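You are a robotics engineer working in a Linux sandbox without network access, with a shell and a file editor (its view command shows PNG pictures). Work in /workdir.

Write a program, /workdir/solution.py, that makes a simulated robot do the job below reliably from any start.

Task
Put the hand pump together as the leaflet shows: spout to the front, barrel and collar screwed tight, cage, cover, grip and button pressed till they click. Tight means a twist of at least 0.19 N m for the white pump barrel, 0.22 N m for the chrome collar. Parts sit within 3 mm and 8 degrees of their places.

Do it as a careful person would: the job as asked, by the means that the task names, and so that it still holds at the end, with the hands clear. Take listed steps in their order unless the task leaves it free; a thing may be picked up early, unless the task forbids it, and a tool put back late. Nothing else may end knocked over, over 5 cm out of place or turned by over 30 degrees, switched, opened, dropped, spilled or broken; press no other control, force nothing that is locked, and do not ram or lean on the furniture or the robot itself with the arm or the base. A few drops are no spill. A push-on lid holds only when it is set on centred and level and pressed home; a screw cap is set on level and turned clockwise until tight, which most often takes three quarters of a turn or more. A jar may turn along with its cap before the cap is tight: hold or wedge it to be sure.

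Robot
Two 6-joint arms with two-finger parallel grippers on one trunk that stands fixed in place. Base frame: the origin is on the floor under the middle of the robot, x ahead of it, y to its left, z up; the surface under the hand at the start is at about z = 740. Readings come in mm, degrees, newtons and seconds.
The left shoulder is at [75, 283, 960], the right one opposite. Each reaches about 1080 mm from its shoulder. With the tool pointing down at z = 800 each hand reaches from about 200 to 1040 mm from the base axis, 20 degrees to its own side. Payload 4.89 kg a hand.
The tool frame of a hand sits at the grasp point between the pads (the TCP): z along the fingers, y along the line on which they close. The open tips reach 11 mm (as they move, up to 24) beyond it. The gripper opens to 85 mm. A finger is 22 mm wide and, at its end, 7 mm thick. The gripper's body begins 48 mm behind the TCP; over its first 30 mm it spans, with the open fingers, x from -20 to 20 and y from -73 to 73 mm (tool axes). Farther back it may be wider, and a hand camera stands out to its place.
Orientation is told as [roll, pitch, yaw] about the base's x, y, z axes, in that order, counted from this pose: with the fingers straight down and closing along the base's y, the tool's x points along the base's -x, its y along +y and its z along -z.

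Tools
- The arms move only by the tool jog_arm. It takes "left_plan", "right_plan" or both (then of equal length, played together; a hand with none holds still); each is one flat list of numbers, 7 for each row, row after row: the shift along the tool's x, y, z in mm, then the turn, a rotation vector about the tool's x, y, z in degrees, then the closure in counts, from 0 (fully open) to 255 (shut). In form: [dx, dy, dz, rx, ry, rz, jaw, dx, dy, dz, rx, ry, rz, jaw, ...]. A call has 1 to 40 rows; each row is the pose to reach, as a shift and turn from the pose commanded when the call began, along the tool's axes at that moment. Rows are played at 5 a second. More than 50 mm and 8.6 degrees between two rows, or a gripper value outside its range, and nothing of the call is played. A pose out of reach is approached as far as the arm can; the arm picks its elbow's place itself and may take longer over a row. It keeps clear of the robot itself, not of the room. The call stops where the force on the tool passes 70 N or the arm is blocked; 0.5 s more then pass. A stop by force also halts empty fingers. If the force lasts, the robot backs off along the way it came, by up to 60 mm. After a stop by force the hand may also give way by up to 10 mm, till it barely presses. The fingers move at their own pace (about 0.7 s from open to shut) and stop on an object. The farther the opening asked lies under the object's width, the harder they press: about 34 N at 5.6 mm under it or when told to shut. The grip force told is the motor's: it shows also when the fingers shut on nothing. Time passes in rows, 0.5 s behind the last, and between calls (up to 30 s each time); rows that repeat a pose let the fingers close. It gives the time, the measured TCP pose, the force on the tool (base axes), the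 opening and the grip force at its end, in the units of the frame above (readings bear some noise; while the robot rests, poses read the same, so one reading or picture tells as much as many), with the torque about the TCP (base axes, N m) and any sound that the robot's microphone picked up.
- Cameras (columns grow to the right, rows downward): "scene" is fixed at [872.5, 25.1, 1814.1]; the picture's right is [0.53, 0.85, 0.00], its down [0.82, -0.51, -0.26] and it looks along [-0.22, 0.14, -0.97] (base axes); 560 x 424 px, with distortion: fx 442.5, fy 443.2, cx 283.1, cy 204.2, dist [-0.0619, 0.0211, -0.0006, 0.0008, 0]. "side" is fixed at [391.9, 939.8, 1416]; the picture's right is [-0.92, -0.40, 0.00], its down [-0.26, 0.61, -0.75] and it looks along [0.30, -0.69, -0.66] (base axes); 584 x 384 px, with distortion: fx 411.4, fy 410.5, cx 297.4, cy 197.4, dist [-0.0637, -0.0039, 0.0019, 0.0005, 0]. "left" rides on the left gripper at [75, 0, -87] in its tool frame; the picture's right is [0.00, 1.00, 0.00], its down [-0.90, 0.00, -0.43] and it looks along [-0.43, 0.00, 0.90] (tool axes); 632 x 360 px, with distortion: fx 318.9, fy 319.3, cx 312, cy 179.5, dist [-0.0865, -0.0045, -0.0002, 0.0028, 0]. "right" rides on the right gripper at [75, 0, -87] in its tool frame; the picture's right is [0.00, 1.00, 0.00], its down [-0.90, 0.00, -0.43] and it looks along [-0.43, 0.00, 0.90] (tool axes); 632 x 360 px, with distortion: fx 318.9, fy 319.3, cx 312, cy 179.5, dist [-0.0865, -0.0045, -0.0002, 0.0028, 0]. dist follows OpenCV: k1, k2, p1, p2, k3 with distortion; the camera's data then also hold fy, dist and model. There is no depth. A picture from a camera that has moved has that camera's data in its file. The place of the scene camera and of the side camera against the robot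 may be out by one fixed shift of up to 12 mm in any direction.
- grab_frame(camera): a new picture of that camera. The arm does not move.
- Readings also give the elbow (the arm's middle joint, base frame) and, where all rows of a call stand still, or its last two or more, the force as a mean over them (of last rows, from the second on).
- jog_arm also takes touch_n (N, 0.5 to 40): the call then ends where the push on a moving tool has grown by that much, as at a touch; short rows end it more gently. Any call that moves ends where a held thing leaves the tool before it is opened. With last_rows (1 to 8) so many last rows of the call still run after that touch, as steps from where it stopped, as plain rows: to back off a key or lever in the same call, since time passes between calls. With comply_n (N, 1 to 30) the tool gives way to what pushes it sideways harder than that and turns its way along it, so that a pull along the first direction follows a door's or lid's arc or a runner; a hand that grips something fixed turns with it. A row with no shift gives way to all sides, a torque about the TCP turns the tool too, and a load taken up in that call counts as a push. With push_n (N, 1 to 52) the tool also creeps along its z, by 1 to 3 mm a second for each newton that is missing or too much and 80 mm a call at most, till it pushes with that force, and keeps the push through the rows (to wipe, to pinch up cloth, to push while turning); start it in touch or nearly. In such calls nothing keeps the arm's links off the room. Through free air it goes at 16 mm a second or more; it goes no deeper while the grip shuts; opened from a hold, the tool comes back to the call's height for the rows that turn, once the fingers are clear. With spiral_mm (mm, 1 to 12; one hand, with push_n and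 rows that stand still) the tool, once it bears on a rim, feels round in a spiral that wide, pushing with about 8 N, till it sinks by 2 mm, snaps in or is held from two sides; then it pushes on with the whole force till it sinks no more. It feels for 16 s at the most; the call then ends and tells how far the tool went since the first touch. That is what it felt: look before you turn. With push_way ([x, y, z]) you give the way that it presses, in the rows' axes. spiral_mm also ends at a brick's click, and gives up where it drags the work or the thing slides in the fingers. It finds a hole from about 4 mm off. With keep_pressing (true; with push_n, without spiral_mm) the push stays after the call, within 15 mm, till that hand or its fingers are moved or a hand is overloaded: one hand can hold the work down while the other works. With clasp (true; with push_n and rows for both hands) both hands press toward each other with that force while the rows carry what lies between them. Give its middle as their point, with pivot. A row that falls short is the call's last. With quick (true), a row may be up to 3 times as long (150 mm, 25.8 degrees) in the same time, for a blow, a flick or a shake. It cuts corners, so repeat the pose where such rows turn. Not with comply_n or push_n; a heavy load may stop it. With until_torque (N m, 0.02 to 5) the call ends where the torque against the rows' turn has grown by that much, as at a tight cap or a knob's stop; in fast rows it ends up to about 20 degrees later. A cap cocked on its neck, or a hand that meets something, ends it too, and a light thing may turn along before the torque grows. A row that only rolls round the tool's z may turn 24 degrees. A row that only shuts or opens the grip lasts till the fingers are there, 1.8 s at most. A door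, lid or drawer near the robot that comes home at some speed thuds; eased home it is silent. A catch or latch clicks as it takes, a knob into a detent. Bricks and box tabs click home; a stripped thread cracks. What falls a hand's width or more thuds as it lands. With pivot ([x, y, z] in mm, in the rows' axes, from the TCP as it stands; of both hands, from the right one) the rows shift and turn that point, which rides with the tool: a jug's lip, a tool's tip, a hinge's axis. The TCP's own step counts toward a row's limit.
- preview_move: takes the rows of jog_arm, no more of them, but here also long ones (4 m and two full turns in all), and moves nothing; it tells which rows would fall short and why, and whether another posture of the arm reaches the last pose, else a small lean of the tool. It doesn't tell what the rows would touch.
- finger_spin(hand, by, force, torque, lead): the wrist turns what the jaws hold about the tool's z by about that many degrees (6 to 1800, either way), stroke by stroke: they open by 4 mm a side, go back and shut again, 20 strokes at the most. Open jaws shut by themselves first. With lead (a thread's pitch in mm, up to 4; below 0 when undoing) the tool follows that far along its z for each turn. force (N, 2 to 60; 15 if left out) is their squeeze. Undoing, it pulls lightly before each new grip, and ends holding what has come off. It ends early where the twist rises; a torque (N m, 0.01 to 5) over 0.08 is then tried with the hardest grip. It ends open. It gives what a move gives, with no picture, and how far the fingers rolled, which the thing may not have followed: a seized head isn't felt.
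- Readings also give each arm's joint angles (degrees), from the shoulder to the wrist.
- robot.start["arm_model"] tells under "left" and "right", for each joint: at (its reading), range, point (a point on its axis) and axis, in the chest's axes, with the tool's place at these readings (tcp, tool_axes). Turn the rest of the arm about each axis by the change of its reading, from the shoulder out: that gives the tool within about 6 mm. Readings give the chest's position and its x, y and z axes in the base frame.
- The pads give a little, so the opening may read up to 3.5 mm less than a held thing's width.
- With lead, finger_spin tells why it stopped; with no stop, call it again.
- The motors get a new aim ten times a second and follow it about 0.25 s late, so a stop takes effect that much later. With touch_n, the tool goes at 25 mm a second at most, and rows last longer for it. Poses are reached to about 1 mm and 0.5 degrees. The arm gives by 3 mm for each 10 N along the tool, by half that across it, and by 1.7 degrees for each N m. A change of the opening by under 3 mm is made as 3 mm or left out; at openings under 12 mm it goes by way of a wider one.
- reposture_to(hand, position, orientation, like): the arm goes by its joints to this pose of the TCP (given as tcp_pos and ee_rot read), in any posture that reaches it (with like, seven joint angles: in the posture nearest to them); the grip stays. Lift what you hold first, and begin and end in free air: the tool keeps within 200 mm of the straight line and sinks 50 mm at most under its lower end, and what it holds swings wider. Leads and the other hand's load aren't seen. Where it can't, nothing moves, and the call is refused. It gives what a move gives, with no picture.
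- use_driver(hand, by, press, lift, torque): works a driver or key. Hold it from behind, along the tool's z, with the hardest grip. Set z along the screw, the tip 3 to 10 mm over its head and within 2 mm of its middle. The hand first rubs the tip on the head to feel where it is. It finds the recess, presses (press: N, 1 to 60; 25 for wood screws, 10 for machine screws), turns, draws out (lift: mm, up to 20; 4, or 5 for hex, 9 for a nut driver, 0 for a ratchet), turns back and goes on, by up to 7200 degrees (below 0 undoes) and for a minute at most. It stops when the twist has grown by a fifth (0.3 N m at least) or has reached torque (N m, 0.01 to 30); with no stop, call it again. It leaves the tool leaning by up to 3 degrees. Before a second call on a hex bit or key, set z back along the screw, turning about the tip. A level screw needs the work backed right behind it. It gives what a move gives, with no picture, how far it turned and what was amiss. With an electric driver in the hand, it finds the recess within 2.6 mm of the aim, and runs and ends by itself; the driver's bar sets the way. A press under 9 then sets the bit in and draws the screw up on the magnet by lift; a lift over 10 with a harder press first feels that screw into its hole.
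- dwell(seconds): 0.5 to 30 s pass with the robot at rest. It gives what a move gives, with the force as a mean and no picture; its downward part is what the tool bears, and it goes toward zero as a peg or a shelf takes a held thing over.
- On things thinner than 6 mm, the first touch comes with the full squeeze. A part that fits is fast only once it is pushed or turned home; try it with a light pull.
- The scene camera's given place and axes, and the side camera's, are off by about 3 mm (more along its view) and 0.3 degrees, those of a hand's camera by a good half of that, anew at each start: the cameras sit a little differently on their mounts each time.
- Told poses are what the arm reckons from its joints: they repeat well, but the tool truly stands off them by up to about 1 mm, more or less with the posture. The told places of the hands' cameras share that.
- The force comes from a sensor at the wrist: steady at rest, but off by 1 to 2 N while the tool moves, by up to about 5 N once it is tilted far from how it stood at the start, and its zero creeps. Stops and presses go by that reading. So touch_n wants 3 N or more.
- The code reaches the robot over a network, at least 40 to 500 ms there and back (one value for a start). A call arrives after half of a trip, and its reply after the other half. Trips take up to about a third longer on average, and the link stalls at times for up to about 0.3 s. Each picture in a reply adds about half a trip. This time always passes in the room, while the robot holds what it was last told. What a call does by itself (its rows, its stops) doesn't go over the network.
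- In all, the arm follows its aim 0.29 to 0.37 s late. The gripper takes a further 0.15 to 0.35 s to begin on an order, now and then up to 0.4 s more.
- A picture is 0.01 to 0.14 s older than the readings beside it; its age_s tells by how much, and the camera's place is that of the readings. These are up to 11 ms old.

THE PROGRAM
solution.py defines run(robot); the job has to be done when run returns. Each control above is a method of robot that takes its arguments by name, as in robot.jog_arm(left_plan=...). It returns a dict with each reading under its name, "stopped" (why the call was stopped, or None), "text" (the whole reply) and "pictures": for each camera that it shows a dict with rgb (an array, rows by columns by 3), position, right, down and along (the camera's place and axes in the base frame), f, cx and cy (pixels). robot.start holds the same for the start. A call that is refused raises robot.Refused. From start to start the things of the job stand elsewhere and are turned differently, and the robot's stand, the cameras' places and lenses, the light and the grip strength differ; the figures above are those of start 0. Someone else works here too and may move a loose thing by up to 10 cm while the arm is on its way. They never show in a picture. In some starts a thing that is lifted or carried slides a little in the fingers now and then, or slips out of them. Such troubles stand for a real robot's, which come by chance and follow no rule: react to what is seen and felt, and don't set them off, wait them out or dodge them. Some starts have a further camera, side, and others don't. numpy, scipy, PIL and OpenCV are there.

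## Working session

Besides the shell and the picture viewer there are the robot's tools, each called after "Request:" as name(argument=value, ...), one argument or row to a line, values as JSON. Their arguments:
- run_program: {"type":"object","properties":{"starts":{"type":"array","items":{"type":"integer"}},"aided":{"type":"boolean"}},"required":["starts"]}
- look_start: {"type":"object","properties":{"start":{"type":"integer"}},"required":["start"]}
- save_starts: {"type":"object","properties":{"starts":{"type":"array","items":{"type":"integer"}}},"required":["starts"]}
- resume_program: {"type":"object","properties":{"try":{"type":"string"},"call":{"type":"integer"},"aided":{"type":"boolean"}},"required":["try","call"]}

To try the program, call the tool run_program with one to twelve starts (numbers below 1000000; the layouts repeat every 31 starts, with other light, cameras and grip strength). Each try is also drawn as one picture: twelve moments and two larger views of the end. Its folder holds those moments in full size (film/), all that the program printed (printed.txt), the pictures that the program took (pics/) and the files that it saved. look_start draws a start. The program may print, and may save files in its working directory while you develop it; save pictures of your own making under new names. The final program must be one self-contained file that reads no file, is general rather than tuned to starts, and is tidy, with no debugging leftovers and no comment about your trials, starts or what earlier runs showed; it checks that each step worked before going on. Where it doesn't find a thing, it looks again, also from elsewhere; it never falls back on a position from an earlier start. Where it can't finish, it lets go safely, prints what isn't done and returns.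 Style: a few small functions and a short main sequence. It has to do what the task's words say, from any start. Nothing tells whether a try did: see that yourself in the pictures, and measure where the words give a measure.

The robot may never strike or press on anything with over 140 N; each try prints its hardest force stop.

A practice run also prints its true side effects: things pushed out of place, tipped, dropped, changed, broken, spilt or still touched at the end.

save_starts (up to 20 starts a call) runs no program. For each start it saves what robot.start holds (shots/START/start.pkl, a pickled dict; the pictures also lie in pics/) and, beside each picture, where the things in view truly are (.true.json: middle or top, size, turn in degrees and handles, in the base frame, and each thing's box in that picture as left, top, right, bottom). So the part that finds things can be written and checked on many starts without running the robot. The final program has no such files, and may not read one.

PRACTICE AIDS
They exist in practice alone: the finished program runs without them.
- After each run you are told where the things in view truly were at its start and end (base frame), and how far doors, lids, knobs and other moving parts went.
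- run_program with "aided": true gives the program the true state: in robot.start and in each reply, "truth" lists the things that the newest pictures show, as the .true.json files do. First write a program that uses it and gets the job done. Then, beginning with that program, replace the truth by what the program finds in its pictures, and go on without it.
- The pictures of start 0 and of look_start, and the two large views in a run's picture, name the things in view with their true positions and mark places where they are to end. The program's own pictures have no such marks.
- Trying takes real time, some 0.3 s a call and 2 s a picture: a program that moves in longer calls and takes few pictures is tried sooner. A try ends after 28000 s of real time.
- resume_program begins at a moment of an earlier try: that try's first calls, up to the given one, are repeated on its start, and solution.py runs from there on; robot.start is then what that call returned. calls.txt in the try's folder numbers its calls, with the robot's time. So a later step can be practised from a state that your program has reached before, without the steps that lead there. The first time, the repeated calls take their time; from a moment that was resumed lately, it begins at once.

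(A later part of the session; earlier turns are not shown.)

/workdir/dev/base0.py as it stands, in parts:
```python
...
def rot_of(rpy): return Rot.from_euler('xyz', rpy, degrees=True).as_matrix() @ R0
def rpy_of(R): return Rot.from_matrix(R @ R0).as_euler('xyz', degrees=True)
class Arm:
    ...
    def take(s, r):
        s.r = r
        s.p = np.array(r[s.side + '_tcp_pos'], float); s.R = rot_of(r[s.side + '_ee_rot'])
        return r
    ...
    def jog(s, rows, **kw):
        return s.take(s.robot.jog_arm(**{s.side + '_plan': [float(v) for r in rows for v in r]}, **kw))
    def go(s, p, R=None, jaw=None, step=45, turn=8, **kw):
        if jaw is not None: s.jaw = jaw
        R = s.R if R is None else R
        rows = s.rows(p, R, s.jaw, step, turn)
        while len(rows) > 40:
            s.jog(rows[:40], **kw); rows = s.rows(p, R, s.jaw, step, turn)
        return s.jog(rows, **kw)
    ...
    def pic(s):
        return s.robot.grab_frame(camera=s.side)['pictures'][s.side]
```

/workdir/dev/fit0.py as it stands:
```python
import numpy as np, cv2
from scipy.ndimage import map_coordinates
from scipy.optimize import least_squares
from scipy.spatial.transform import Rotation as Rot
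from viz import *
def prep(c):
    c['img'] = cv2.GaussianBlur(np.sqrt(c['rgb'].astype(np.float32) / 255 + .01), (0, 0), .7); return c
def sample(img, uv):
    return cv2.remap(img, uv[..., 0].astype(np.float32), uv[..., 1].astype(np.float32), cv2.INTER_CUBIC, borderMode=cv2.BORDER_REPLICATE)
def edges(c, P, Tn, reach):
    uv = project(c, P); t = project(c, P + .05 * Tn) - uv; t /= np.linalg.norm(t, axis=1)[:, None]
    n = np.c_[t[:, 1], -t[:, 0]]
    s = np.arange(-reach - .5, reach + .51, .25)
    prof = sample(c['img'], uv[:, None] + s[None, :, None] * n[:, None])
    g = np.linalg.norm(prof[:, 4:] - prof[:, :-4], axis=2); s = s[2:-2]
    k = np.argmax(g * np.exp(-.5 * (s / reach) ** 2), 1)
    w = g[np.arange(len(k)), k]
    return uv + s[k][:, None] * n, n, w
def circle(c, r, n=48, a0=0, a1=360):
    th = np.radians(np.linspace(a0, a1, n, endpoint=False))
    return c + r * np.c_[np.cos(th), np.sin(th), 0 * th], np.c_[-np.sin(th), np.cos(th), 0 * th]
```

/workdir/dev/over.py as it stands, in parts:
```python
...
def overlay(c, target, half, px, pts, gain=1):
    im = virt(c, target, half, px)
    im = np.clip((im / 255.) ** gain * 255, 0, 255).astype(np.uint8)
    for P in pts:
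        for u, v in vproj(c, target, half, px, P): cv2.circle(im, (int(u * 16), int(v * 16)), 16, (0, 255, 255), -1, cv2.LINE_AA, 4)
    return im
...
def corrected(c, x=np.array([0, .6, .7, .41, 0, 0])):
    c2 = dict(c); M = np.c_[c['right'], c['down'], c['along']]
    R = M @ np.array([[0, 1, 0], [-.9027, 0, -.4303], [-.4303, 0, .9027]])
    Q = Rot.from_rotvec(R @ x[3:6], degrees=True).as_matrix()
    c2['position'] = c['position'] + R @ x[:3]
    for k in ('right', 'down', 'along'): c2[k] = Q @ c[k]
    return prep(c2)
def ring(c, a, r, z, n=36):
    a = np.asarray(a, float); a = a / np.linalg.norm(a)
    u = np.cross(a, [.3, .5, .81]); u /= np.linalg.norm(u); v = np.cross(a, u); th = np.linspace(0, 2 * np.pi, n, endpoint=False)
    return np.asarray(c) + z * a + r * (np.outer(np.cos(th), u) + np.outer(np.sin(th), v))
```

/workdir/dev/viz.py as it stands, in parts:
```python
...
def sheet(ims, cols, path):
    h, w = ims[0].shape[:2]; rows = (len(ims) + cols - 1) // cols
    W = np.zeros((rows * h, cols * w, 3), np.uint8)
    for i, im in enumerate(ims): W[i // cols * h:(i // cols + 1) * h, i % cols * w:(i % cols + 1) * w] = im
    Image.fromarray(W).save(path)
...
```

View /workdir/pics/a.png

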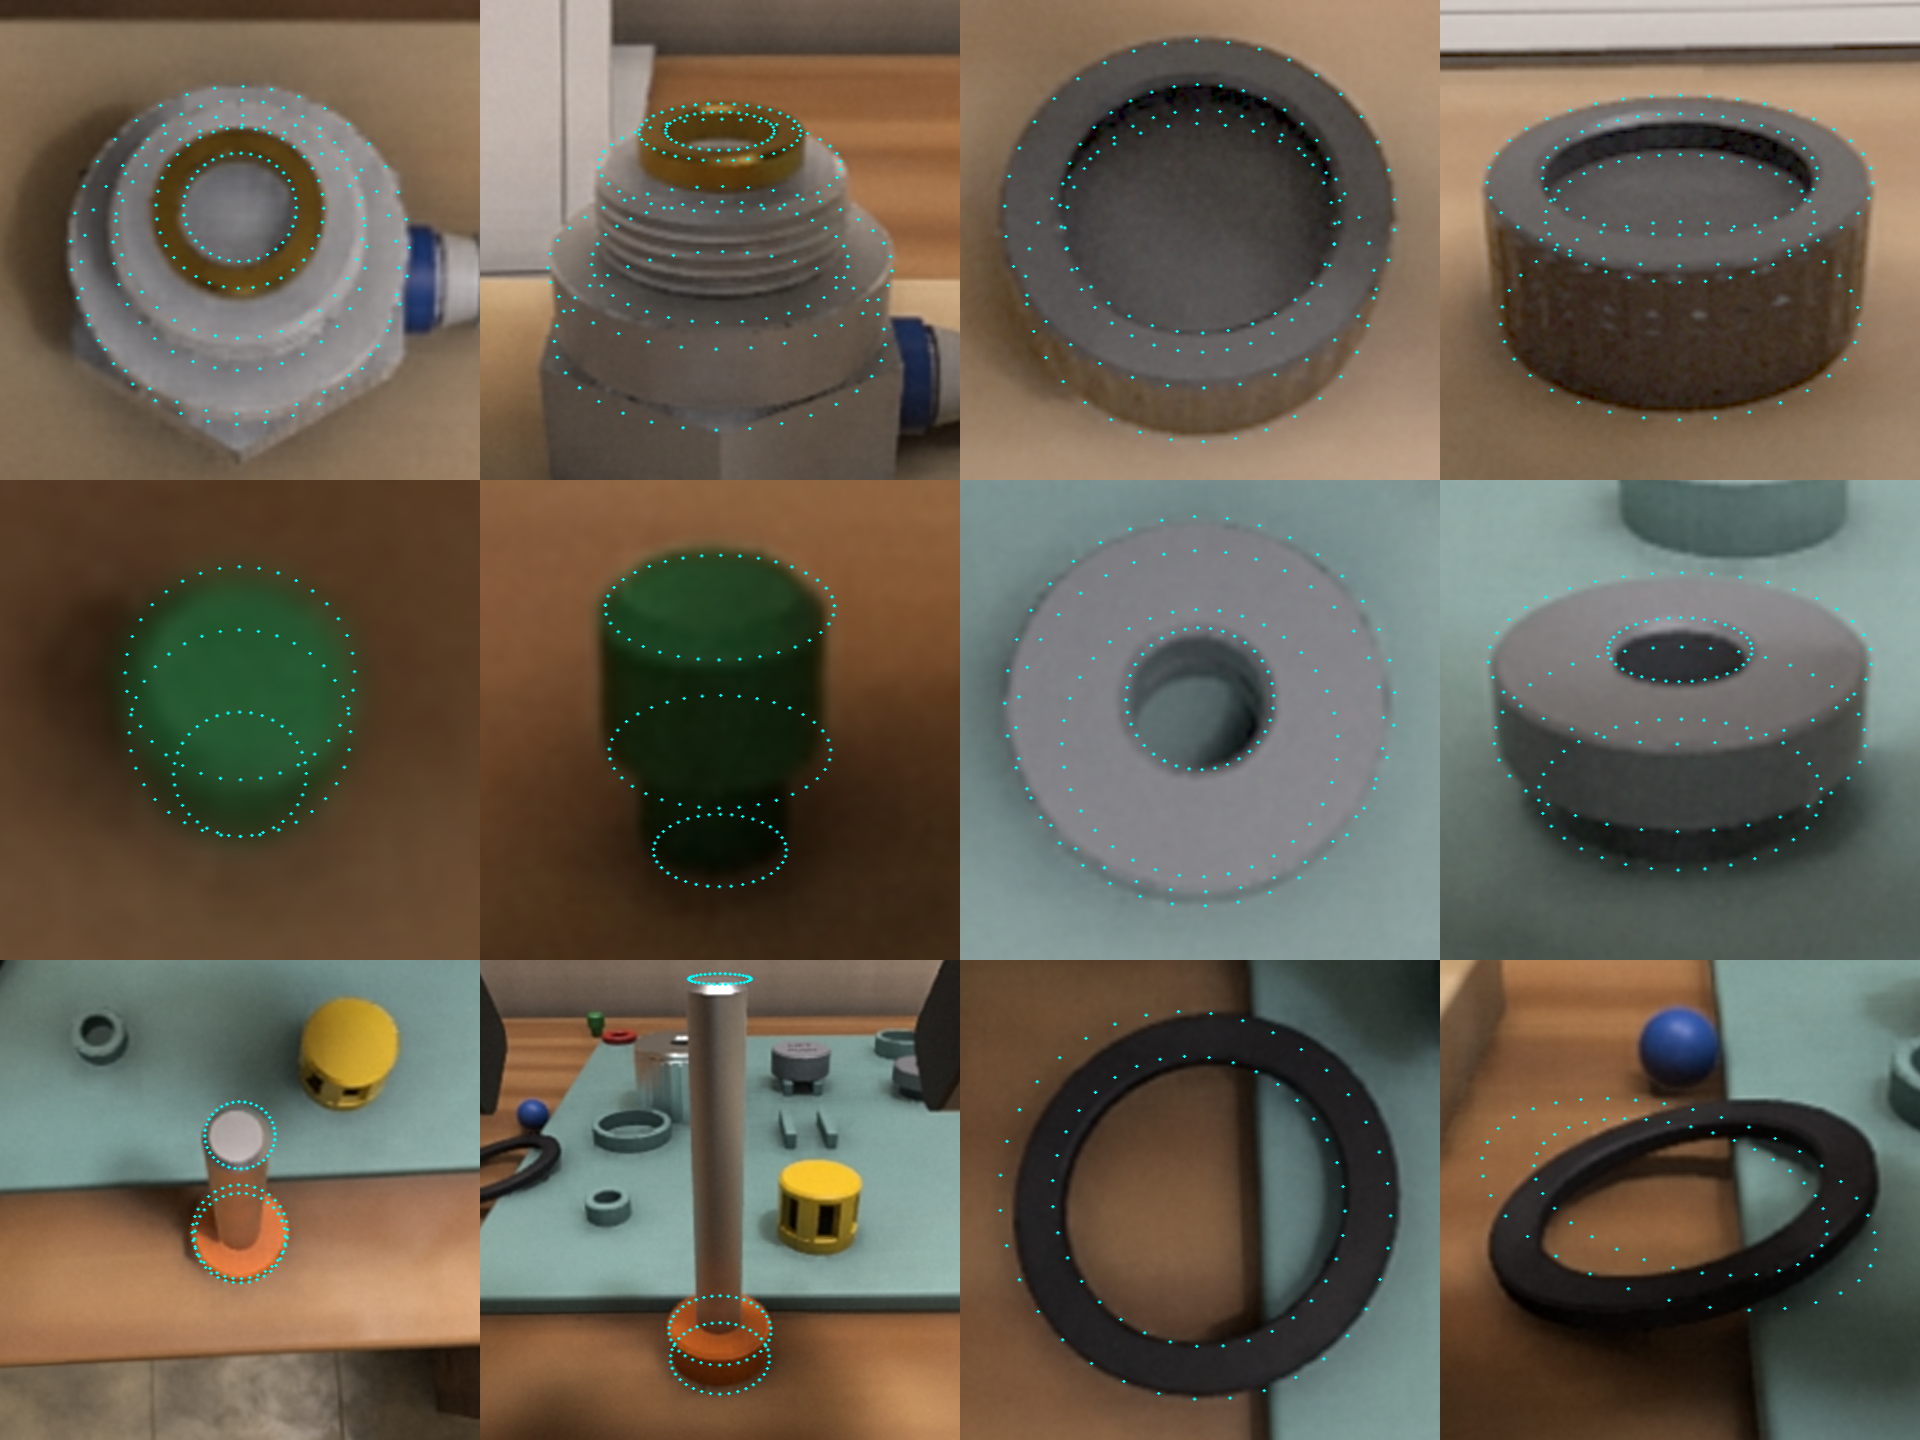

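```bash
cd /workdir; python3 - <<'E'
import sys; sys.path.insert(0,'dev')
from over import *
T,po=pickle.load(open('runs/004_start0/parts.pkl','rb'))
up=[0,0,1]
ims=[]
def show(n,rz,half,c=None,a=up,gain=1,extra=[],b=None):
    t=T[n]; c0=np.array(t['centre'] if c is None else c,float); 
    if b is None: b=c0-np.array(a)*t['size'][2]/2
    for k in (0,1): ims.append(overlay(corrected(po[n,k]),c0,half,480,[ring(b,a,r,z) for r,z in rz]+extra,gain))
y=np.radians(-32); a=np.array([np.cos(y)*np.cos(.157),np.sin(y)*np.cos(.157),-np.sin(.157)])
show('white pump barrel',[(20,0),(14.5,0),(27,42),(27,47),(19.5,90)],55,a=a)
d=np.array([np.sin(np.radians(79)),-np.cos(np.radians(79)),0]); n=np.array([-d[1],d[0],0]); c=np.array([685,623,740.])-d*34.5
ex=[ring(c+d*55,up,r,z,20) for r,z in[(7.5,36),(5,36),(7.5,30)]]+[np.array([c+d*s+n*w*sg+[0,0,30] for sg in(-1,1) for s,w in zip(np.linspace(24,97,12),np.linspace(15,9,12))])]
show('chrome spout',[(28,30),(21,30),(28,0)],65,b=c,extra=ex)
show('chrome collar',[(23.5,34),(7,34),(23.5,0)],34,c=[749,53,765])
show('red rod seal',[(12.5,5),(6.7,5),(12.5,0)],18,c=[881,105,750.5])
show('yellow ball cage',[(13,21),(13,0)],20)
show('grey grip button',[(16,13),(16,0)],22)
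sheet(ims,4,'pics/a.png')
E
```

```text
(no output)
```

View /workdir/pics/a.png

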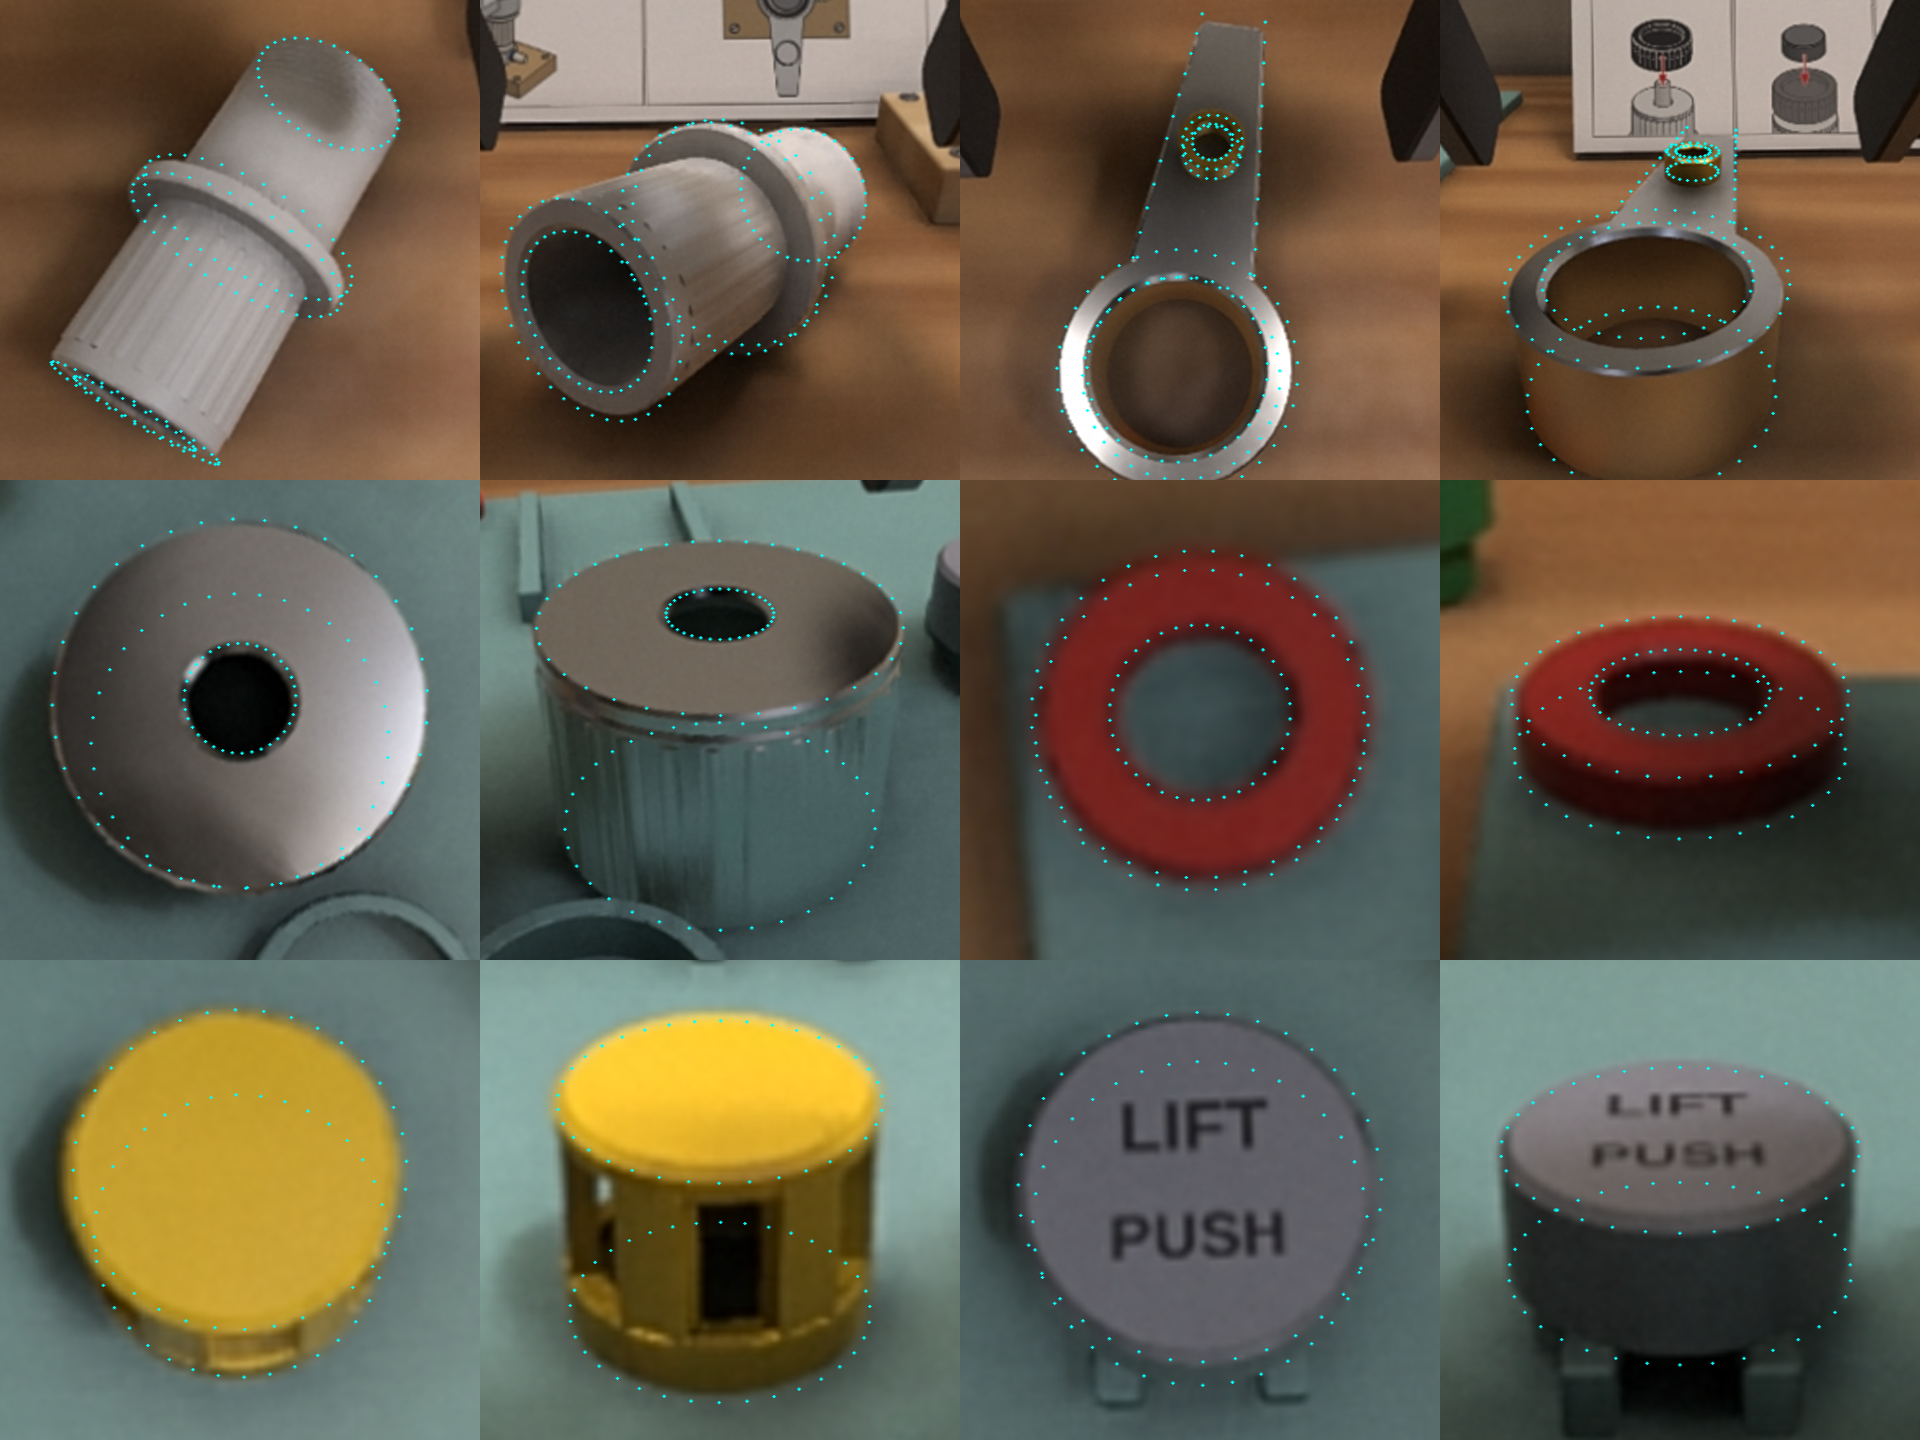

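```bash
cd /workdir
cat > dev/quick.py <<'E'
def ext(w): return 10.8 + np.sqrt(57.5**2 - (w/2 - 5.5)**2) - 44
def cnt(w): return float(np.clip((85.3 - w) / 0.335, 0, 255))
def brief(r, s='left'):
    extra = [l for l in r['text'].split('\n') if not l.startswith(('left_', 'right_', 'chest', 't:', 'left joints', 'right joints'))]
    print('   ', r['t'], r[s+'_tcp_pos'], r[s+'_ee_rot'], 'F', r[s+'_contact_force'], 'T', r[s+'_ft_torque'], 'w', r[s+'_grip_width'], r[s+'_grasp_force'], [e[:160] for e in extra])
B = np.array([744.3, 229.6])
def tr(robot, n, cam='left'):
    r = robot.grab_frame(camera=cam)
    for t in r['truth']:
        if n in t['name']:
            print('  truth', t['name'], t['centre'], 'yaw', t['yaw'], 'tilt', t['tilt']); return t
def pick(A, xy, tipz, w, yaw=0, clear=12):
    R = rot_of([0, 0, yaw]); z = tipz + ext(w)
    A.go([A.p[0], A.p[1], 990]); A.go([*xy, 990], R, jaw=cnt(min(85, w + clear)))
    A.go([*xy, z + 35], R); A.go([*xy, z + 35], R)
    brief(A.go([*xy, z], R, step=8, touch_n=5))
    A.jaw = cnt(w - 8); brief(A.jog([[0,0,0,0,0,0,A.jaw]]))
    A.go([*xy, 990], R)
def put(A, xy, tipz, w, yaw=0, above=8, over=2, touch=5):
    R = rot_of([0, 0, yaw]); z = tipz + ext(w)
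    A.go([*xy, max(990, z + above)], R); A.go([*xy, z + above], R); brief(A.go([*xy, z + above], R)); A.pic()
    brief(A.go([*xy, z - over], R, step=3, touch_n=touch)); print('    tip', A.p[2] - ext(w), 'expected', tipz)
def release(A, w, clear=10):
    A.jaw = cnt(w + clear); brief(A.jog([[0,0,0,0,0,0,A.jaw]])); A.go(A.p + [0, 0, 45])
def press(A, xy, top, n=30):
    R = rot_of([0, 0, 0]); A.go([*xy, top + 24 + 8], R, jaw=255); A.jog([[0,0,0,0,0,0,255]])
    brief(A.go([*xy, top + 24 - 8], R, step=2, touch_n=4)); print('    top', A.p[2] - 24)
    brief(A.go([*xy, top + 24 - 20], R, step=2, touch_n=n)); print('    top', A.p[2] - 24)
    A.go([*xy, top + 24 + 4], R)
    brief(A.go([*xy, top + 24 - 8], R, step=2, touch_n=4)); print('    top', A.p[2] - 24)
    A.go([*xy, top + 24 + 45], R)
E
cat dev/base0.py dev/quick.py > solution.py; cat >> solution.py <<'E'
def run(robot):
    L = Arm(robot, 'left'); Rr = Arm(robot, 'right')
    Rr.go([500,-450,1100])
    L.go([744,230,900], rot_of([0,0,0]))
    for k in range(10):
        r = L.jog([[0.2,0,0,0,0,0,0]]); print(r['left_tcp_pos'], r['left_ee_rot'])
    for k in range(4):
        r = L.jog([[0,0,0,0,0,0,0]]); print('still', r['left_tcp_pos'], r['left_ee_rot'])
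    for k in range(6):
        r = L.jog([[0,0,5,0,0,0,0]]); print(r['left_tcp_pos'], r['left_ee_rot'])
    print([k for k in robot.grab_frame(camera='left')])
    print('ball'); pick(L, [738, 129], 744.5, 16, yaw=90)
    put(L, B, 805.5, 16); release(L, 16); tr(robot, 'ball')
    print('cage'); pick(L, [626, 3], 758, 26)
    put(L, B, 810, 26, above=22); tr(robot, 'cage'); release(L, 26); tr(robot, 'cage'); press(L, B, 822); tr(robot, 'cage')
    print('barrel')
    t = np.radians(-32); a = np.array([np.cos(t)*np.cos(.157), np.sin(t)*np.cos(.157), -np.sin(.157)]); c = np.array([647, 361, 767.])
    # turn it first so that its top end faces the robot
    R = rot_of([0, 0, -32]); L.go([*c[:2], 900], R, jaw=0); L.go([*c[:2], 850], R)
    g = c - a * 20
    brief(L.go(g + [0, 0, 10], R, step=8, touch_n=5)); L.jaw = cnt(32); brief(L.jog([[0,0,0,0,0,0,L.jaw]]))
    L.go(g + [0, 0, 80], R); tr(robot, 'barrel')
E
```

```text
(no output)
```

Request:
run_program(
  starts=[0],
  aided=true,
)

```text
start 0: the program ran to its end; ended at 102 s after 68 calls; force stops 0; side effects: hp barrel is still touched; picture: runs/006_start0/film.png
truly, at the start (base frame, mm): blue valve ball middle [738.0, 129.0, 748.0], turned 131.0 degrees; black gasket middle [678.0, 129.0, 748.0], turned -75.0 degrees; chrome spout middle [685.0, 623.0, 758.0], turned 79.0 degrees; green outlet valve middle [925.0, 129.0, 749.0], turned 128.0 degrees; orange plunger middle [578.0, 36.0, 789.0], turned -95.0 degrees; grey guide bush middle [766.0, -77.0, 756.0], turned -173.0 degrees; red rod seal middle [881.0, 105.0, 750.0], turned 71.0 degrees; yellow ball cage middle [626.0, 3.0, 759.0], turned 95.0 degrees; white pump barrel middle [647.0, 361.0, 767.0], turned -32.0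 degrees; chrome valve cover middle [691.0, -155.0, 752.0], turned -5.0 degrees; chrome collar middle [774.0, 70.0, 765.0], turned -90.0 degrees; black ribbed grip middle [712.0, 475.0, 750.0], turned 137.0 degrees; grey grip button middle [779.0, -10.0, 763.0], turned -90.0 degrees; hand pump leaflet middle [893.0, 464.0, 873.0], turned -89.0 degrees; small draining board middle [744.0, -5.0, 750.0], turned -90.0 degrees
truly, at the end (base frame, mm): blue valve ball middle [744.0, 230.0, 809.0], turned 37.0 degrees; black gasket middle [678.0, 129.0, 748.0], turned -75.0 degrees; chrome spout middle [685.0, 623.0, 758.0], turned 79.0 degrees; green outlet valve middle [925.0, 129.0, 749.0], turned 128.0 degrees; orange plunger middle [578.0, 36.0, 789.0], turned -95.0 degrees; grey guide bush middle [766.0, -77.0, 756.0], turned -173.0 degrees; red rod seal middle [882.0, 105.0, 750.0], turned 70.0 degrees; yellow ball cage middle [744.0, 230.0, 811.0], turned 95.0 degrees; white pump barrel middle [648.0, 360.0, 836.0], turned -18.0 degrees; chrome valve cover middle [691.0, -155.0, 752.0], turned -5.0 degrees; chrome collar middle [774.0, 70.0, 765.0], turned -90.0 degrees; black ribbed grip middle [712.0, 475.0, 750.0], turned 137.0 degrees; grey grip button middle [779.0, -10.0, 763.0], turned -90.0 degrees; hand pump leaflet middle [893.0, 464.0, 873.0], turned -89.0 degrees; white hose elbow middle [689.0, 749.0, 769.0], turned -90.0 degrees; small draining board middle [744.0, -5.0, 750.0], turned -90.0 degrees
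, 229.8, 833.5] [-0.2, 0.1, -0.3] F [0.7, -0.9, 0.5] T [0.05, 0.04, 0.02] w 15.7 23.2 ["stopped in row 4 (left hand): the force on the tool changed by as much as was asked; the commanded pose now lies on the row's line, as far along as the tool got"]
    tip 809.2543735346197 expected 805.5
    50.5 [744.8, 229.9, 833.6] [-0.2, 0.1, -0.3] F [0.5, -0.2, 0.2] T [0.03, 0.05, 0.02] w 25.9 0.1 []
  truth blue valve ball [744.0, 230.0, 809.0] yaw 37.0 tilt 174
cage
    61.1 [626.3, 3.2, 781.5] [-0.1, 0.0, 0.2] F [0.3, 0.1, 0.1] T [-0.03, 0.03, 0.02] w 38.1 0.0 []
    63.4 [626.5, 3.1, 781.6] [-0.1, 0.0, 0.2] F [0.2, -0.3, 0.5] T [0.07, 0.03, 0.02] w 26.5 33.2 []
    71.7 [744.4, 229.8, 855.2] [0.0, -0.1, -0.2] F [-0.3, -0.3, 0.1] T [0.05, -0.04, 0.02] w 26.5 33.2 []
    74.9 [744.2, 229.3, 835.1] [0.0, 0.0, 0.3] F [-0.2, -0.9, 0.5] T [0.03, -0.09, 0.03] w 26.5 33.1 ["stopped in row 8 (left hand): the force on the tool changed by as much as was asked; the commanded pose now lies on the row's line, as far along as the tool got"]
    tip 811.2912287450431 expected 810
  truth yellow ball cage [744.0, 230.0, 812.0] yaw 95.0 tilt 0
    76.9 [744.3, 229.4, 835.1] [0.0, 0.0, 0.3] F [-0.3, -0.4, -0.1] T [0.06, -0.06, 0.03] w 36.5 0.0 []
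  truth yellow ball cage [744.0, 230.0, 812.0] yaw 95.0 tilt 0
    83.3 [745.0, 229.2, 847.3] [0.0, 0.1, -0.2] F [-0.2, -1.3, 1.2] T [0.19, -0.02, 0.02] w 0.0 24.4 ["stopped in row 6 (left hand): the force on the tool changed by as much as was asked; the commanded pose now lies on the row's line, as far along as the tool got"]
    top 823.3
    86.2 [745.0, 229.2, 845.9] [-0.1, -0.2, -0.2] F [-0.5, -0.8, 3.8] T [0.1, 0.13, 0.0] w 0.0 24.0 ['heard: snap', "stopped in row 10 (left hand): the force on the tool changed by as much as was asked; the commanded pose now lies on the row's line, as far along as the tool go"]
    top 821.9
    89.0 [744.2, 229.6, 846.0] [0.2, 0.2, 0.3] F [-0.1, -0.4, 0.4] T [0.06, 0.0, 0.01] w 0.0 24.1 ["stopped in row 4 (left hand): the force on the tool changed by as much as was asked; the commanded pose now lies on the row's line, as far along as the tool got"]
    top 822.0
  truth yellow ball cage [744.0, 230.0, 811.0] yaw 95.0 tilt 0
barrel
    97.6 [630.7, 372.7, 780.6] [0.3, 0.1, -32.0] F [0.8, -0.6, 0.0] T [0.09, 0.1, 0.02] w 85.3 0.0 []
    99.7 [630.6, 372.6, 780.7] [0.4, 0.1, -32.0] F [-0.1, -0.4, 2.4] T [0.06, 0.09, 0.03] w 40.0 33.2 []
  truth white pump barrel [648.0, 360.0, 836.0] yaw -18.0 tilt 99
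```

```bash
cd /workdir; head -27 runs/006_start0/printed.txt | cut -c1-420
```

```text
[743.8, 230.0, 899.6] [0.1, 0.0, -0.1]
[743.8, 230.0, 899.6] [0.1, 0.0, -0.1]
[743.8, 230.0, 899.6] [0.1, 0.0, -0.1]
[743.8, 230.0, 899.6] [0.1, 0.0, -0.1]
[743.0, 230.4, 899.6] [0.1, 0.0, -0.1]
[743.0, 230.4, 899.7] [0.1, 0.0, -0.1]
[742.3, 229.6, 899.4] [0.1, 0.0, -0.1]
[742.3, 229.6, 899.4] [0.1, 0.0, -0.1]
[742.3, 229.6, 899.4] [0.1, 0.0, -0.1]
[742.3, 229.6, 899.4] [0.1, 0.0, -0.1]
still [742.3, 229.6, 899.4] [0.1, 0.0, -0.1]
still [742.3, 229.6, 899.4] [0.1, 0.0, -0.1]
still [742.3, 229.6, 899.4] [0.1, 0.0, -0.1]
still [742.3, 229.6, 899.4] [0.1, 0.0, -0.1]
[742.4, 229.8, 895.4] [0.1, -0.1, -0.1]
[741.9, 230.2, 889.7] [0.1, 0.0, -0.1]
[741.8, 230.2, 885.2] [0.1, 0.0, -0.1]
[741.9, 230.2, 880.2] [0.1, 0.0, -0.1]
[741.9, 230.1, 874.9] [0.1, 0.0, -0.1]
[742.0, 230.3, 870.4] [0.1, 0.0, -0.1]
['stopped', 'text', 'taken', 'truth', 'pictures']
ball
    37.1 [738.1, 129.4, 771.4] [0.0, 0.3, 90.1] F [0.1, -0.3, 0.7] T [0.03, 0.03, 0.01] w 27.5 0.0 ["stopped in row 5 (left hand): the force on the tool changed by as much as was asked; the commanded pose now lies on the row's line, as far along as the tool got"]
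    38.8 [738.0, 129.2, 772.1] [0.0, 0.3, 90.1] F [-0.2, -0.5, 1.3] T [0.01, 0.01, 0.01] w 15.7 23.5 []
    46.8 [744.1, 229.6, 837.9] [-0.2, 0.1, -0.3] F [-0.1, 0.4, -0.2] T [-0.05, -0.02, 0.01] w 15.7 23.2 []
    49.0 [744.9, 229.8, 833.5] [-0.2, 0.1, -0.3] F [0.7, -0.9, 0.5] T [0.05, 0.04, 0.02] w 15.7 23.2 ["stopped in row 4 (left hand): the force on the tool changed by as much as was asked; the commanded pose now lies on the row's line, as far along as the tool got"]
    tip 809.2543735346197 expected 805.5
```

```bash
cd /workdir
python3 - <<'E'
import pickle,numpy as np,sys
sys.path.insert(0,'dev')
from base0 import *
for s in range(0,31,3):
    st=pickle.load(open(f'shots/{s}/start.pkl','rb'))
    o=[]
    for h in('left','right'):
        c=st['pictures'][h];R=rot_of(st[h+'_ee_rot'])
        o.append((c['position']-st[h+'_tcp_pos']-R@[75,0,-87]).round(1)); o.append((R.T@c['along']).round(4)); 
    print(s,*o,c['f'],c['cx'],c['cy'],c['dist'])
out=pickle.load(open('runs/005_start0/base.pkl','rb'))
fo=pickle.load(open('runs/005_start0/fingers.pkl','rb'))
for c,p,R in out+[f[:3] for f in fo]: print((c['position']-p-R@[75,0,-87]).round(2),end=' ')
E
cat dev/base0.py dev/quick.py > solution.py; cat >> solution.py <<'E'
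def run(robot):
    L = Arm(robot, 'left'); L.jaw = cnt(32)
    # barrel is held 20 below its middle, tool vertical; turn so that the top end faces +y, lay down
    R = rot_of([0, 0, 90]); L.go([640, 330, 860], R); L.go([640, 330, 795], R)
    brief(L.go([640, 330, 775], R, step=3, touch_n=4)); release(L, 40, 30); t = tr(robot, 'barrel')
    c = np.array(t['centre'], float); a = np.array([0, np.cos(.157), -np.sin(.157)])
    # tilted pick on the ribbed half is blocked by the flange, so take the flange itself
    yt = np.array([-1., 0, 0]); n = np.cross(yt, a); n *= np.sign(n[2])
    ph = np.radians(50); zt = -np.cos(ph) * a - np.sin(ph) * n
    for yt in (yt, -yt):
        R = np.c_[np.cross(yt, zt), yt, zt]
        if R[2, 0] > 0: break
    print(rpy_of(R))
    L.go(L.p + [0, 0, 80]); L.go(L.p, rot_of([0, 0, 0]))
    g = c + a * 22
    p = g - zt * (ext(40) - 10)
    L.go(p - zt * 70, rot_of([0, 0, -90]), jaw=cnt(70)); L.go(p - zt * 70, R); L.pic()
    brief(L.go(p, R, step=8, touch_n=5)); L.jaw = cnt(32); brief(L.jog([[0,0,0,0,0,0,L.jaw]]))
    L.go(p + [0, 0, 90]); tr(robot, 'barrel')
    R = rot_of([0, -50, 0]); L.go([640, 330, 880], rot_of([0, -40, 0])); zt = R[:, 2]
    p = np.array([640, 330, 740 + 67]) - zt * (ext(40) - 10)
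    L.go(p + [0, 0, 8], R); tr(robot, 'barrel'); brief(L.go(p - [0, 0, 5], R, step=3, touch_n=4))
    L.jaw = cnt(70); L.jog([[0,0,0,0,0,0,L.jaw]]); L.go(L.p - zt * 60); t = tr(robot, 'barrel')
    pick(L, t['centre'][:2], 805, 40, clear=20); tr(robot, 'barrel')
    put(L, B, 790 + 65, 40, above=40); tr(robot, 'barrel')
    r = robot.finger_spin(hand='left', by=900, force=30, torque=0.3, lead=2); L.take(r); brief(r); print(r['text'][-400:]); tr(robot, 'barrel')
E
```

```text
0 [0.3 1.1 0.4] [-4.303e-01 -6.000e-04  9.027e-01] [0.9 1.  0.8] [-4.303e-01 -1.000e-04  9.027e-01] 318.9 312.0 179.5 [-0.0865 -0.0045 -0.0002  0.0028  0.    ]
3 [0.2 1.  0.6] [-0.4294 -0.002   0.9031] [0.4 0.9 0.6] [-0.4306 -0.0014  0.9025] 318.9 312.0 179.5 [-0.0865 -0.0045 -0.0002  0.0028  0.    ]
6 [-0.6 -1.2  0.5] [-4.307e-01 -5.000e-04  9.025e-01] [-1.1 -0.4  0.6] [-4.308e-01 -3.000e-04  9.024e-01] 318.9 312.0 179.5 [-0.0865 -0.0045 -0.0002  0.0028  0.    ]
9 [-1.   0.3  0.6] [-4.309e-01 -1.000e-04  9.025e-01] [-1.1  0.7  0.6] [-4.316e-01  6.000e-04  9.020e-01] 318.9 312.0 179.5 [-0.0865 -0.0045 -0.0002  0.0028  0.    ]
12 [-0.2  1.2  0.5] [-0.4309  0.0027  0.9023] [0.3 1.4 0.6] [-0.4303  0.0018  0.9027] 318.9 312.0 179.5 [-0.0865 -0.0045 -0.0002  0.0028  0.    ]
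15 [ 0.3 -1.1  0.4] [-4.308e-01  8.000e-04  9.025e-01] [-0.3 -1.4  0.5] [-4.303e-01  4.000e-04  9.027e-01] 318.9 312.0 179.5 [-0.0865 -0.0045 -0.0002  0.0028  0.    ]
18 [-1.1 -0.8  0.5] [-0.4305  0.0022  0.9026] [-1.5 -0.2  0.7] [-0.4307  0.0021  0.9024] 318.9 312.0 179.5 [-0.0865 -0.0045 -0.0002  0.0028  0.    ]
21 [ 1.2 -0.5  0.3] [-4.300e-01  7.000e-04  9.028e-01] [ 1.2 -0.9  0.9] [-4.298e-01 -2.000e-04  9.030e-01] 318.9 312.0 179.5 [-0.0865 -0.0045 -0.0002  0.0028  0.    ]
24 [0.1 1.3 0.5] [-0.4306  0.0019  0.9025] [0.6 1.  0.7] [-0.4302  0.0015  0.9028] 318.9 312.0 179.5 [-0.0865 -0.0045 -0.0002  0.0028  0.    ]
27 [-1.1  0.2  0.6] [-0.4306 -0.0011  0.9025] [-1.2  0.3  0.7] [-4.296e-01 -8.000e-04  9.030e-01] 318.9 312.0 179.5 [-0.0865 -0.0045 -0.0002  0.0028  0.    ]
30 [-0.4 -0.6  0.2] [-0.4316 -0.0021  0.9021] [-0.9 -0.5  0.4] [-0.4313 -0.0013  0.9023] 318.9 312.0 179.5 [-0.0865 -0.0045 -0.0002  0.0028  0.    ]
[0.55 1.34 0.57] [0.35 0.96 0.57] [0.48 1.14 0.71] [0.51 1.05 0.46] [0.63 0.84 0.73] [0.82 1.17 0.29] [0.25 0.9  0.61] [0.22 0.77 0.11] [0.65 0.99 0.53] [0.25 0.98 0.53] [0.6  0.83 0.86] [0.55 0.7  0.89] [0.05 0.5  0.59] [0.55 0.69 0.53] [0.65 0.67 0.57] [0.75 1.12 0.57] 
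```

Request:
resume_program(
  try="006_start0",
  call=68,
  aided=true,
)

```text
start 0: the program ran to its end; ended at 236 s after 38 calls; force stops 0; side effects: none; picture: runs/007_start0/film.png
truly, at the start (base frame, mm): blue valve ball middle [738.0, 129.0, 748.0], turned 131.0 degrees; black gasket middle [678.0, 129.0, 748.0], turned -75.0 degrees; chrome spout middle [685.0, 623.0, 758.0], turned 79.0 degrees; green outlet valve middle [925.0, 129.0, 749.0], turned 128.0 degrees; orange plunger middle [578.0, 36.0, 789.0], turned -95.0 degrees; grey guide bush middle [766.0, -77.0, 756.0], turned -173.0 degrees; red rod seal middle [881.0, 105.0, 750.0], turned 71.0 degrees; yellow ball cage middle [626.0, 3.0, 759.0], turned 95.0 degrees; white pump barrel middle [647.0, 361.0, 767.0], turned -32.0 degrees; chrome valve cover middle [691.0, -155.0, 752.0], turned -5.0 degrees; chrome collar middle [774.0, 70.0, 765.0], turned -90.0 degrees; black ribbed grip middle [712.0, 475.0, 750.0], turned 137.0 degrees; grey grip button middle [779.0, -10.0, 763.0], turned -90.0 degrees; hand pump leaflet middle [893.0, 464.0, 873.0], turned -89.0 degrees; small draining board middle [744.0, -5.0, 750.0], turned -90.0 degrees
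truly, at the end (base frame, mm): blue valve ball middle [744.0, 230.0, 809.0], turned 37.0 degrees; black gasket middle [678.0, 129.0, 748.0], turned -75.0 degrees; chrome spout middle [685.0, 623.0, 758.0], turned 79.0 degrees; green outlet valve middle [925.0, 129.0, 749.0], turned 128.0 degrees; orange plunger middle [578.0, 36.0, 789.0], turned -95.0 degrees; grey guide bush middle [766.0, -77.0, 756.0], turned -173.0 degrees; red rod seal middle [882.0, 105.0, 750.0], turned 70.0 degrees; yellow ball cage middle [744.0, 230.0, 811.0], turned 95.0 degrees; white pump barrel middle [744.0, 230.0, 836.0], turned -14.0 degrees; chrome valve cover middle [691.0, -155.0, 752.0], turned -5.0 degrees; chrome collar middle [774.0, 70.0, 765.0], turned -90.0 degrees; black ribbed grip middle [712.0, 475.0, 750.0], turned 137.0 degrees; grey grip button middle [779.0, -10.0, 763.0], turned -90.0 degrees; small draining board middle [744.0, -5.0, 750.0], turned -90.0 degrees; hand pump leaflet middle [893.0, 464.0, 873.0], turned -89.0 degrees
.4, 780.8] [0.0, -0.1, 90.3] F [0.4, -0.3, -0.2] T [-0.01, 0.01, 0.02] w 39.7 33.0 ["stopped in row 7 (left hand): the force on the tool changed by as much as was asked; the commanded pose now lies on the row's line, as far along as the tool got"]
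    110.7 [639.5, 330.5, 780.8] [0.0, -0.1, 90.4] F [0.1, -0.2, -0.1] T [0.02, 0.02, 0.02] w 69.7 0.0 []
  truth white pump barrel [636.0, 352.0, 767.0] yaw 134.0 tilt 99
[ 0.         48.99543738 90.        ]
    130.1 [635.5, 383.7, 771.4] [-0.3, 49.1, 89.7] F [1.3, -0.5, 0.3] T [0.09, 0.11, -0.18] w 69.7 0.0 []
    132.4 [635.4, 383.6, 771.7] [-0.7, 48.7, 89.3] F [1.2, -0.6, 0.8] T [0.03, 0.11, -0.18] w 39.2 33.3 []
  truth white pump barrel [637.0, 352.0, 856.0] yaw 140.0 tilt 98
  truth white pump barrel [641.0, 331.0, 791.0] yaw 170.0 tilt 1
    141.9 [630.4, 330.1, 816.5] [0.2, -50.1, -0.1] F [-2.9, -0.9, 0.7] T [0.11, -0.27, 0.16] w 39.2 33.2 ["stopped in row 4 (left hand): the force on the tool changed by as much as was asked; the commanded pose now lies on the row's line, as far along as the tool got"]
  truth white pump barrel [641.0, 331.0, 785.0] yaw 170.0 tilt 0
    154.0 [640.9, 331.2, 827.8] [0.0, -0.1, 0.0] F [-0.1, -0.4, 0.2] T [0.06, -0.02, 0.04] w 60.5 0.1 []
    156.3 [640.9, 331.2, 827.8] [0.1, -0.1, 0.0] F [0.0, -0.5, 0.5] T [0.07, -0.02, 0.03] w 39.2 32.8 []
  truth white pump barrel [641.0, 332.0, 947.0] yaw 170.0 tilt 0
    162.7 [744.5, 230.0, 916.9] [0.0, -0.2, 0.0] F [-0.3, -0.8, -0.7] T [0.12, -0.02, 0.0] w 39.2 32.9 []
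    166.6 [744.0, 229.3, 884.0] [0.0, -0.2, 0.0] F [-0.7, -0.4, 0.7] T [0.06, -0.06, 0.01] w 38.9 31.4 ["stopped in row 13 (left hand): the force on the tool changed by as much as was asked; the commanded pose now lies on the row's line, as far along as the tool go"]
    tip 861.5582890270258 expected 855
  truth white pump barrel [744.0, 230.0, 841.0] yaw 167.0 tilt 0
    234.9 [744.3, 229.4, 880.2] [-0.3, -0.1, -0.3] F [-0.3, -0.9, -0.5] T [0.12, -0.06, 0.02] w 58.1 0.0 ['fingers rolled: 900.0', 'strokes: 7']
.0, 0.0]
right_contact_force: [0.0, 0.3, 0.3]
right_mean force: [-0.13, 0.21, 0.04]
right_ft_torque: [-0.03, -0.01, 0.03]
right_grip_width: 85.3
right_grasp_force: 0.1
right_joint angles: [-21.6, -9.5, 0.0, 105.0, 95.4, 90.0, -21.6]
right_elbow: [-3.1, -388.2, 1379.0]
chest position: [-0.2, 0.1, 960.1]
chest axes: [[1.0, 0.0, 0.0], [0.0, 1.0, 0.0], [0.0, 0.0, 1.0]]
fingers rolled: 900.0
strokes: 7
  truth white pump barrel [744.0, 230.0, 836.0] yaw -14.0 tilt 0
```

```bash
cd /workdir; tail -1 runs/007_start0/calls.txt; cat dev/base0.py dev/quick.py > solution.py; cat >> solution.py <<'E'
def run(robot):
    L = Arm(robot, 'left'); L.jaw = cnt(58)
    r = robot.finger_spin(hand='left', by=600, force=30, torque=0.3, lead=2); L.take(r); brief(r); print([k for k in r if 'left' not in k and 'right' not in k]); tr(robot, 'barrel')
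    L.go(L.p + [0, 0, 60]); L.pic()
    print('gasket')
    a = np.array([0, .225, .974]); c = np.array([678, 129, 748.]); yt = np.array([-1., 0, 0]); R = np.c_[np.cross(yt, -a), yt, -a]
    p = c + a * (ext(56) - 2.5)
    L.go([*c[:2], 950], R, jaw=cnt(68)); L.go(p + a * 30, R); brief(L.go(p, R, step=8, touch_n=5)); L.jaw = cnt(53); brief(L.jog([[0,0,0,0,0,0,L.jaw]]))
    L.go([*c[:2], 990]); tr(robot, 'gasket')
    put(L, B, 840, 56, above=48, over=5); tr(robot, 'gasket'); release(L, 56); L.go(L.p + [0, 0, 30]); tr(robot, 'gasket')
    print('spout')
    d=np.array([np.sin(np.radians(79)),-np.cos(np.radians(79)),0]); c=np.array([685,623,740.])-d*34.5
    pick(L, c[:2], 750, 56, yaw=-11 + 90, clear=16); tr(robot, 'spout')
    put(L, B, 849, 56, yaw=-90, above=48); tr(robot, 'spout'); release(L, 56); L.go(L.p + [0, 0, 30]); tr(robot, 'spout')
    print('plunger'); L.go(L.p, rot_of([0, 0, 0]))
    pick(L, [578, 36], 815, 12, clear=20); tr(robot, 'plunger')
    put(L, B, 822 + 75, 12, above=65); tr(robot, 'plunger'); release(L, 12); tr(robot, 'plunger')
    print('bush'); pick(L, [766, -77], 756, 37); tr(robot, 'bush')
    put(L, B, 880 + 1.5, 37, above=52); tr(robot, 'bush'); release(L, 37); tr(robot, 'bush')
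E
```

```text
106 235.2 s grab_frame
```

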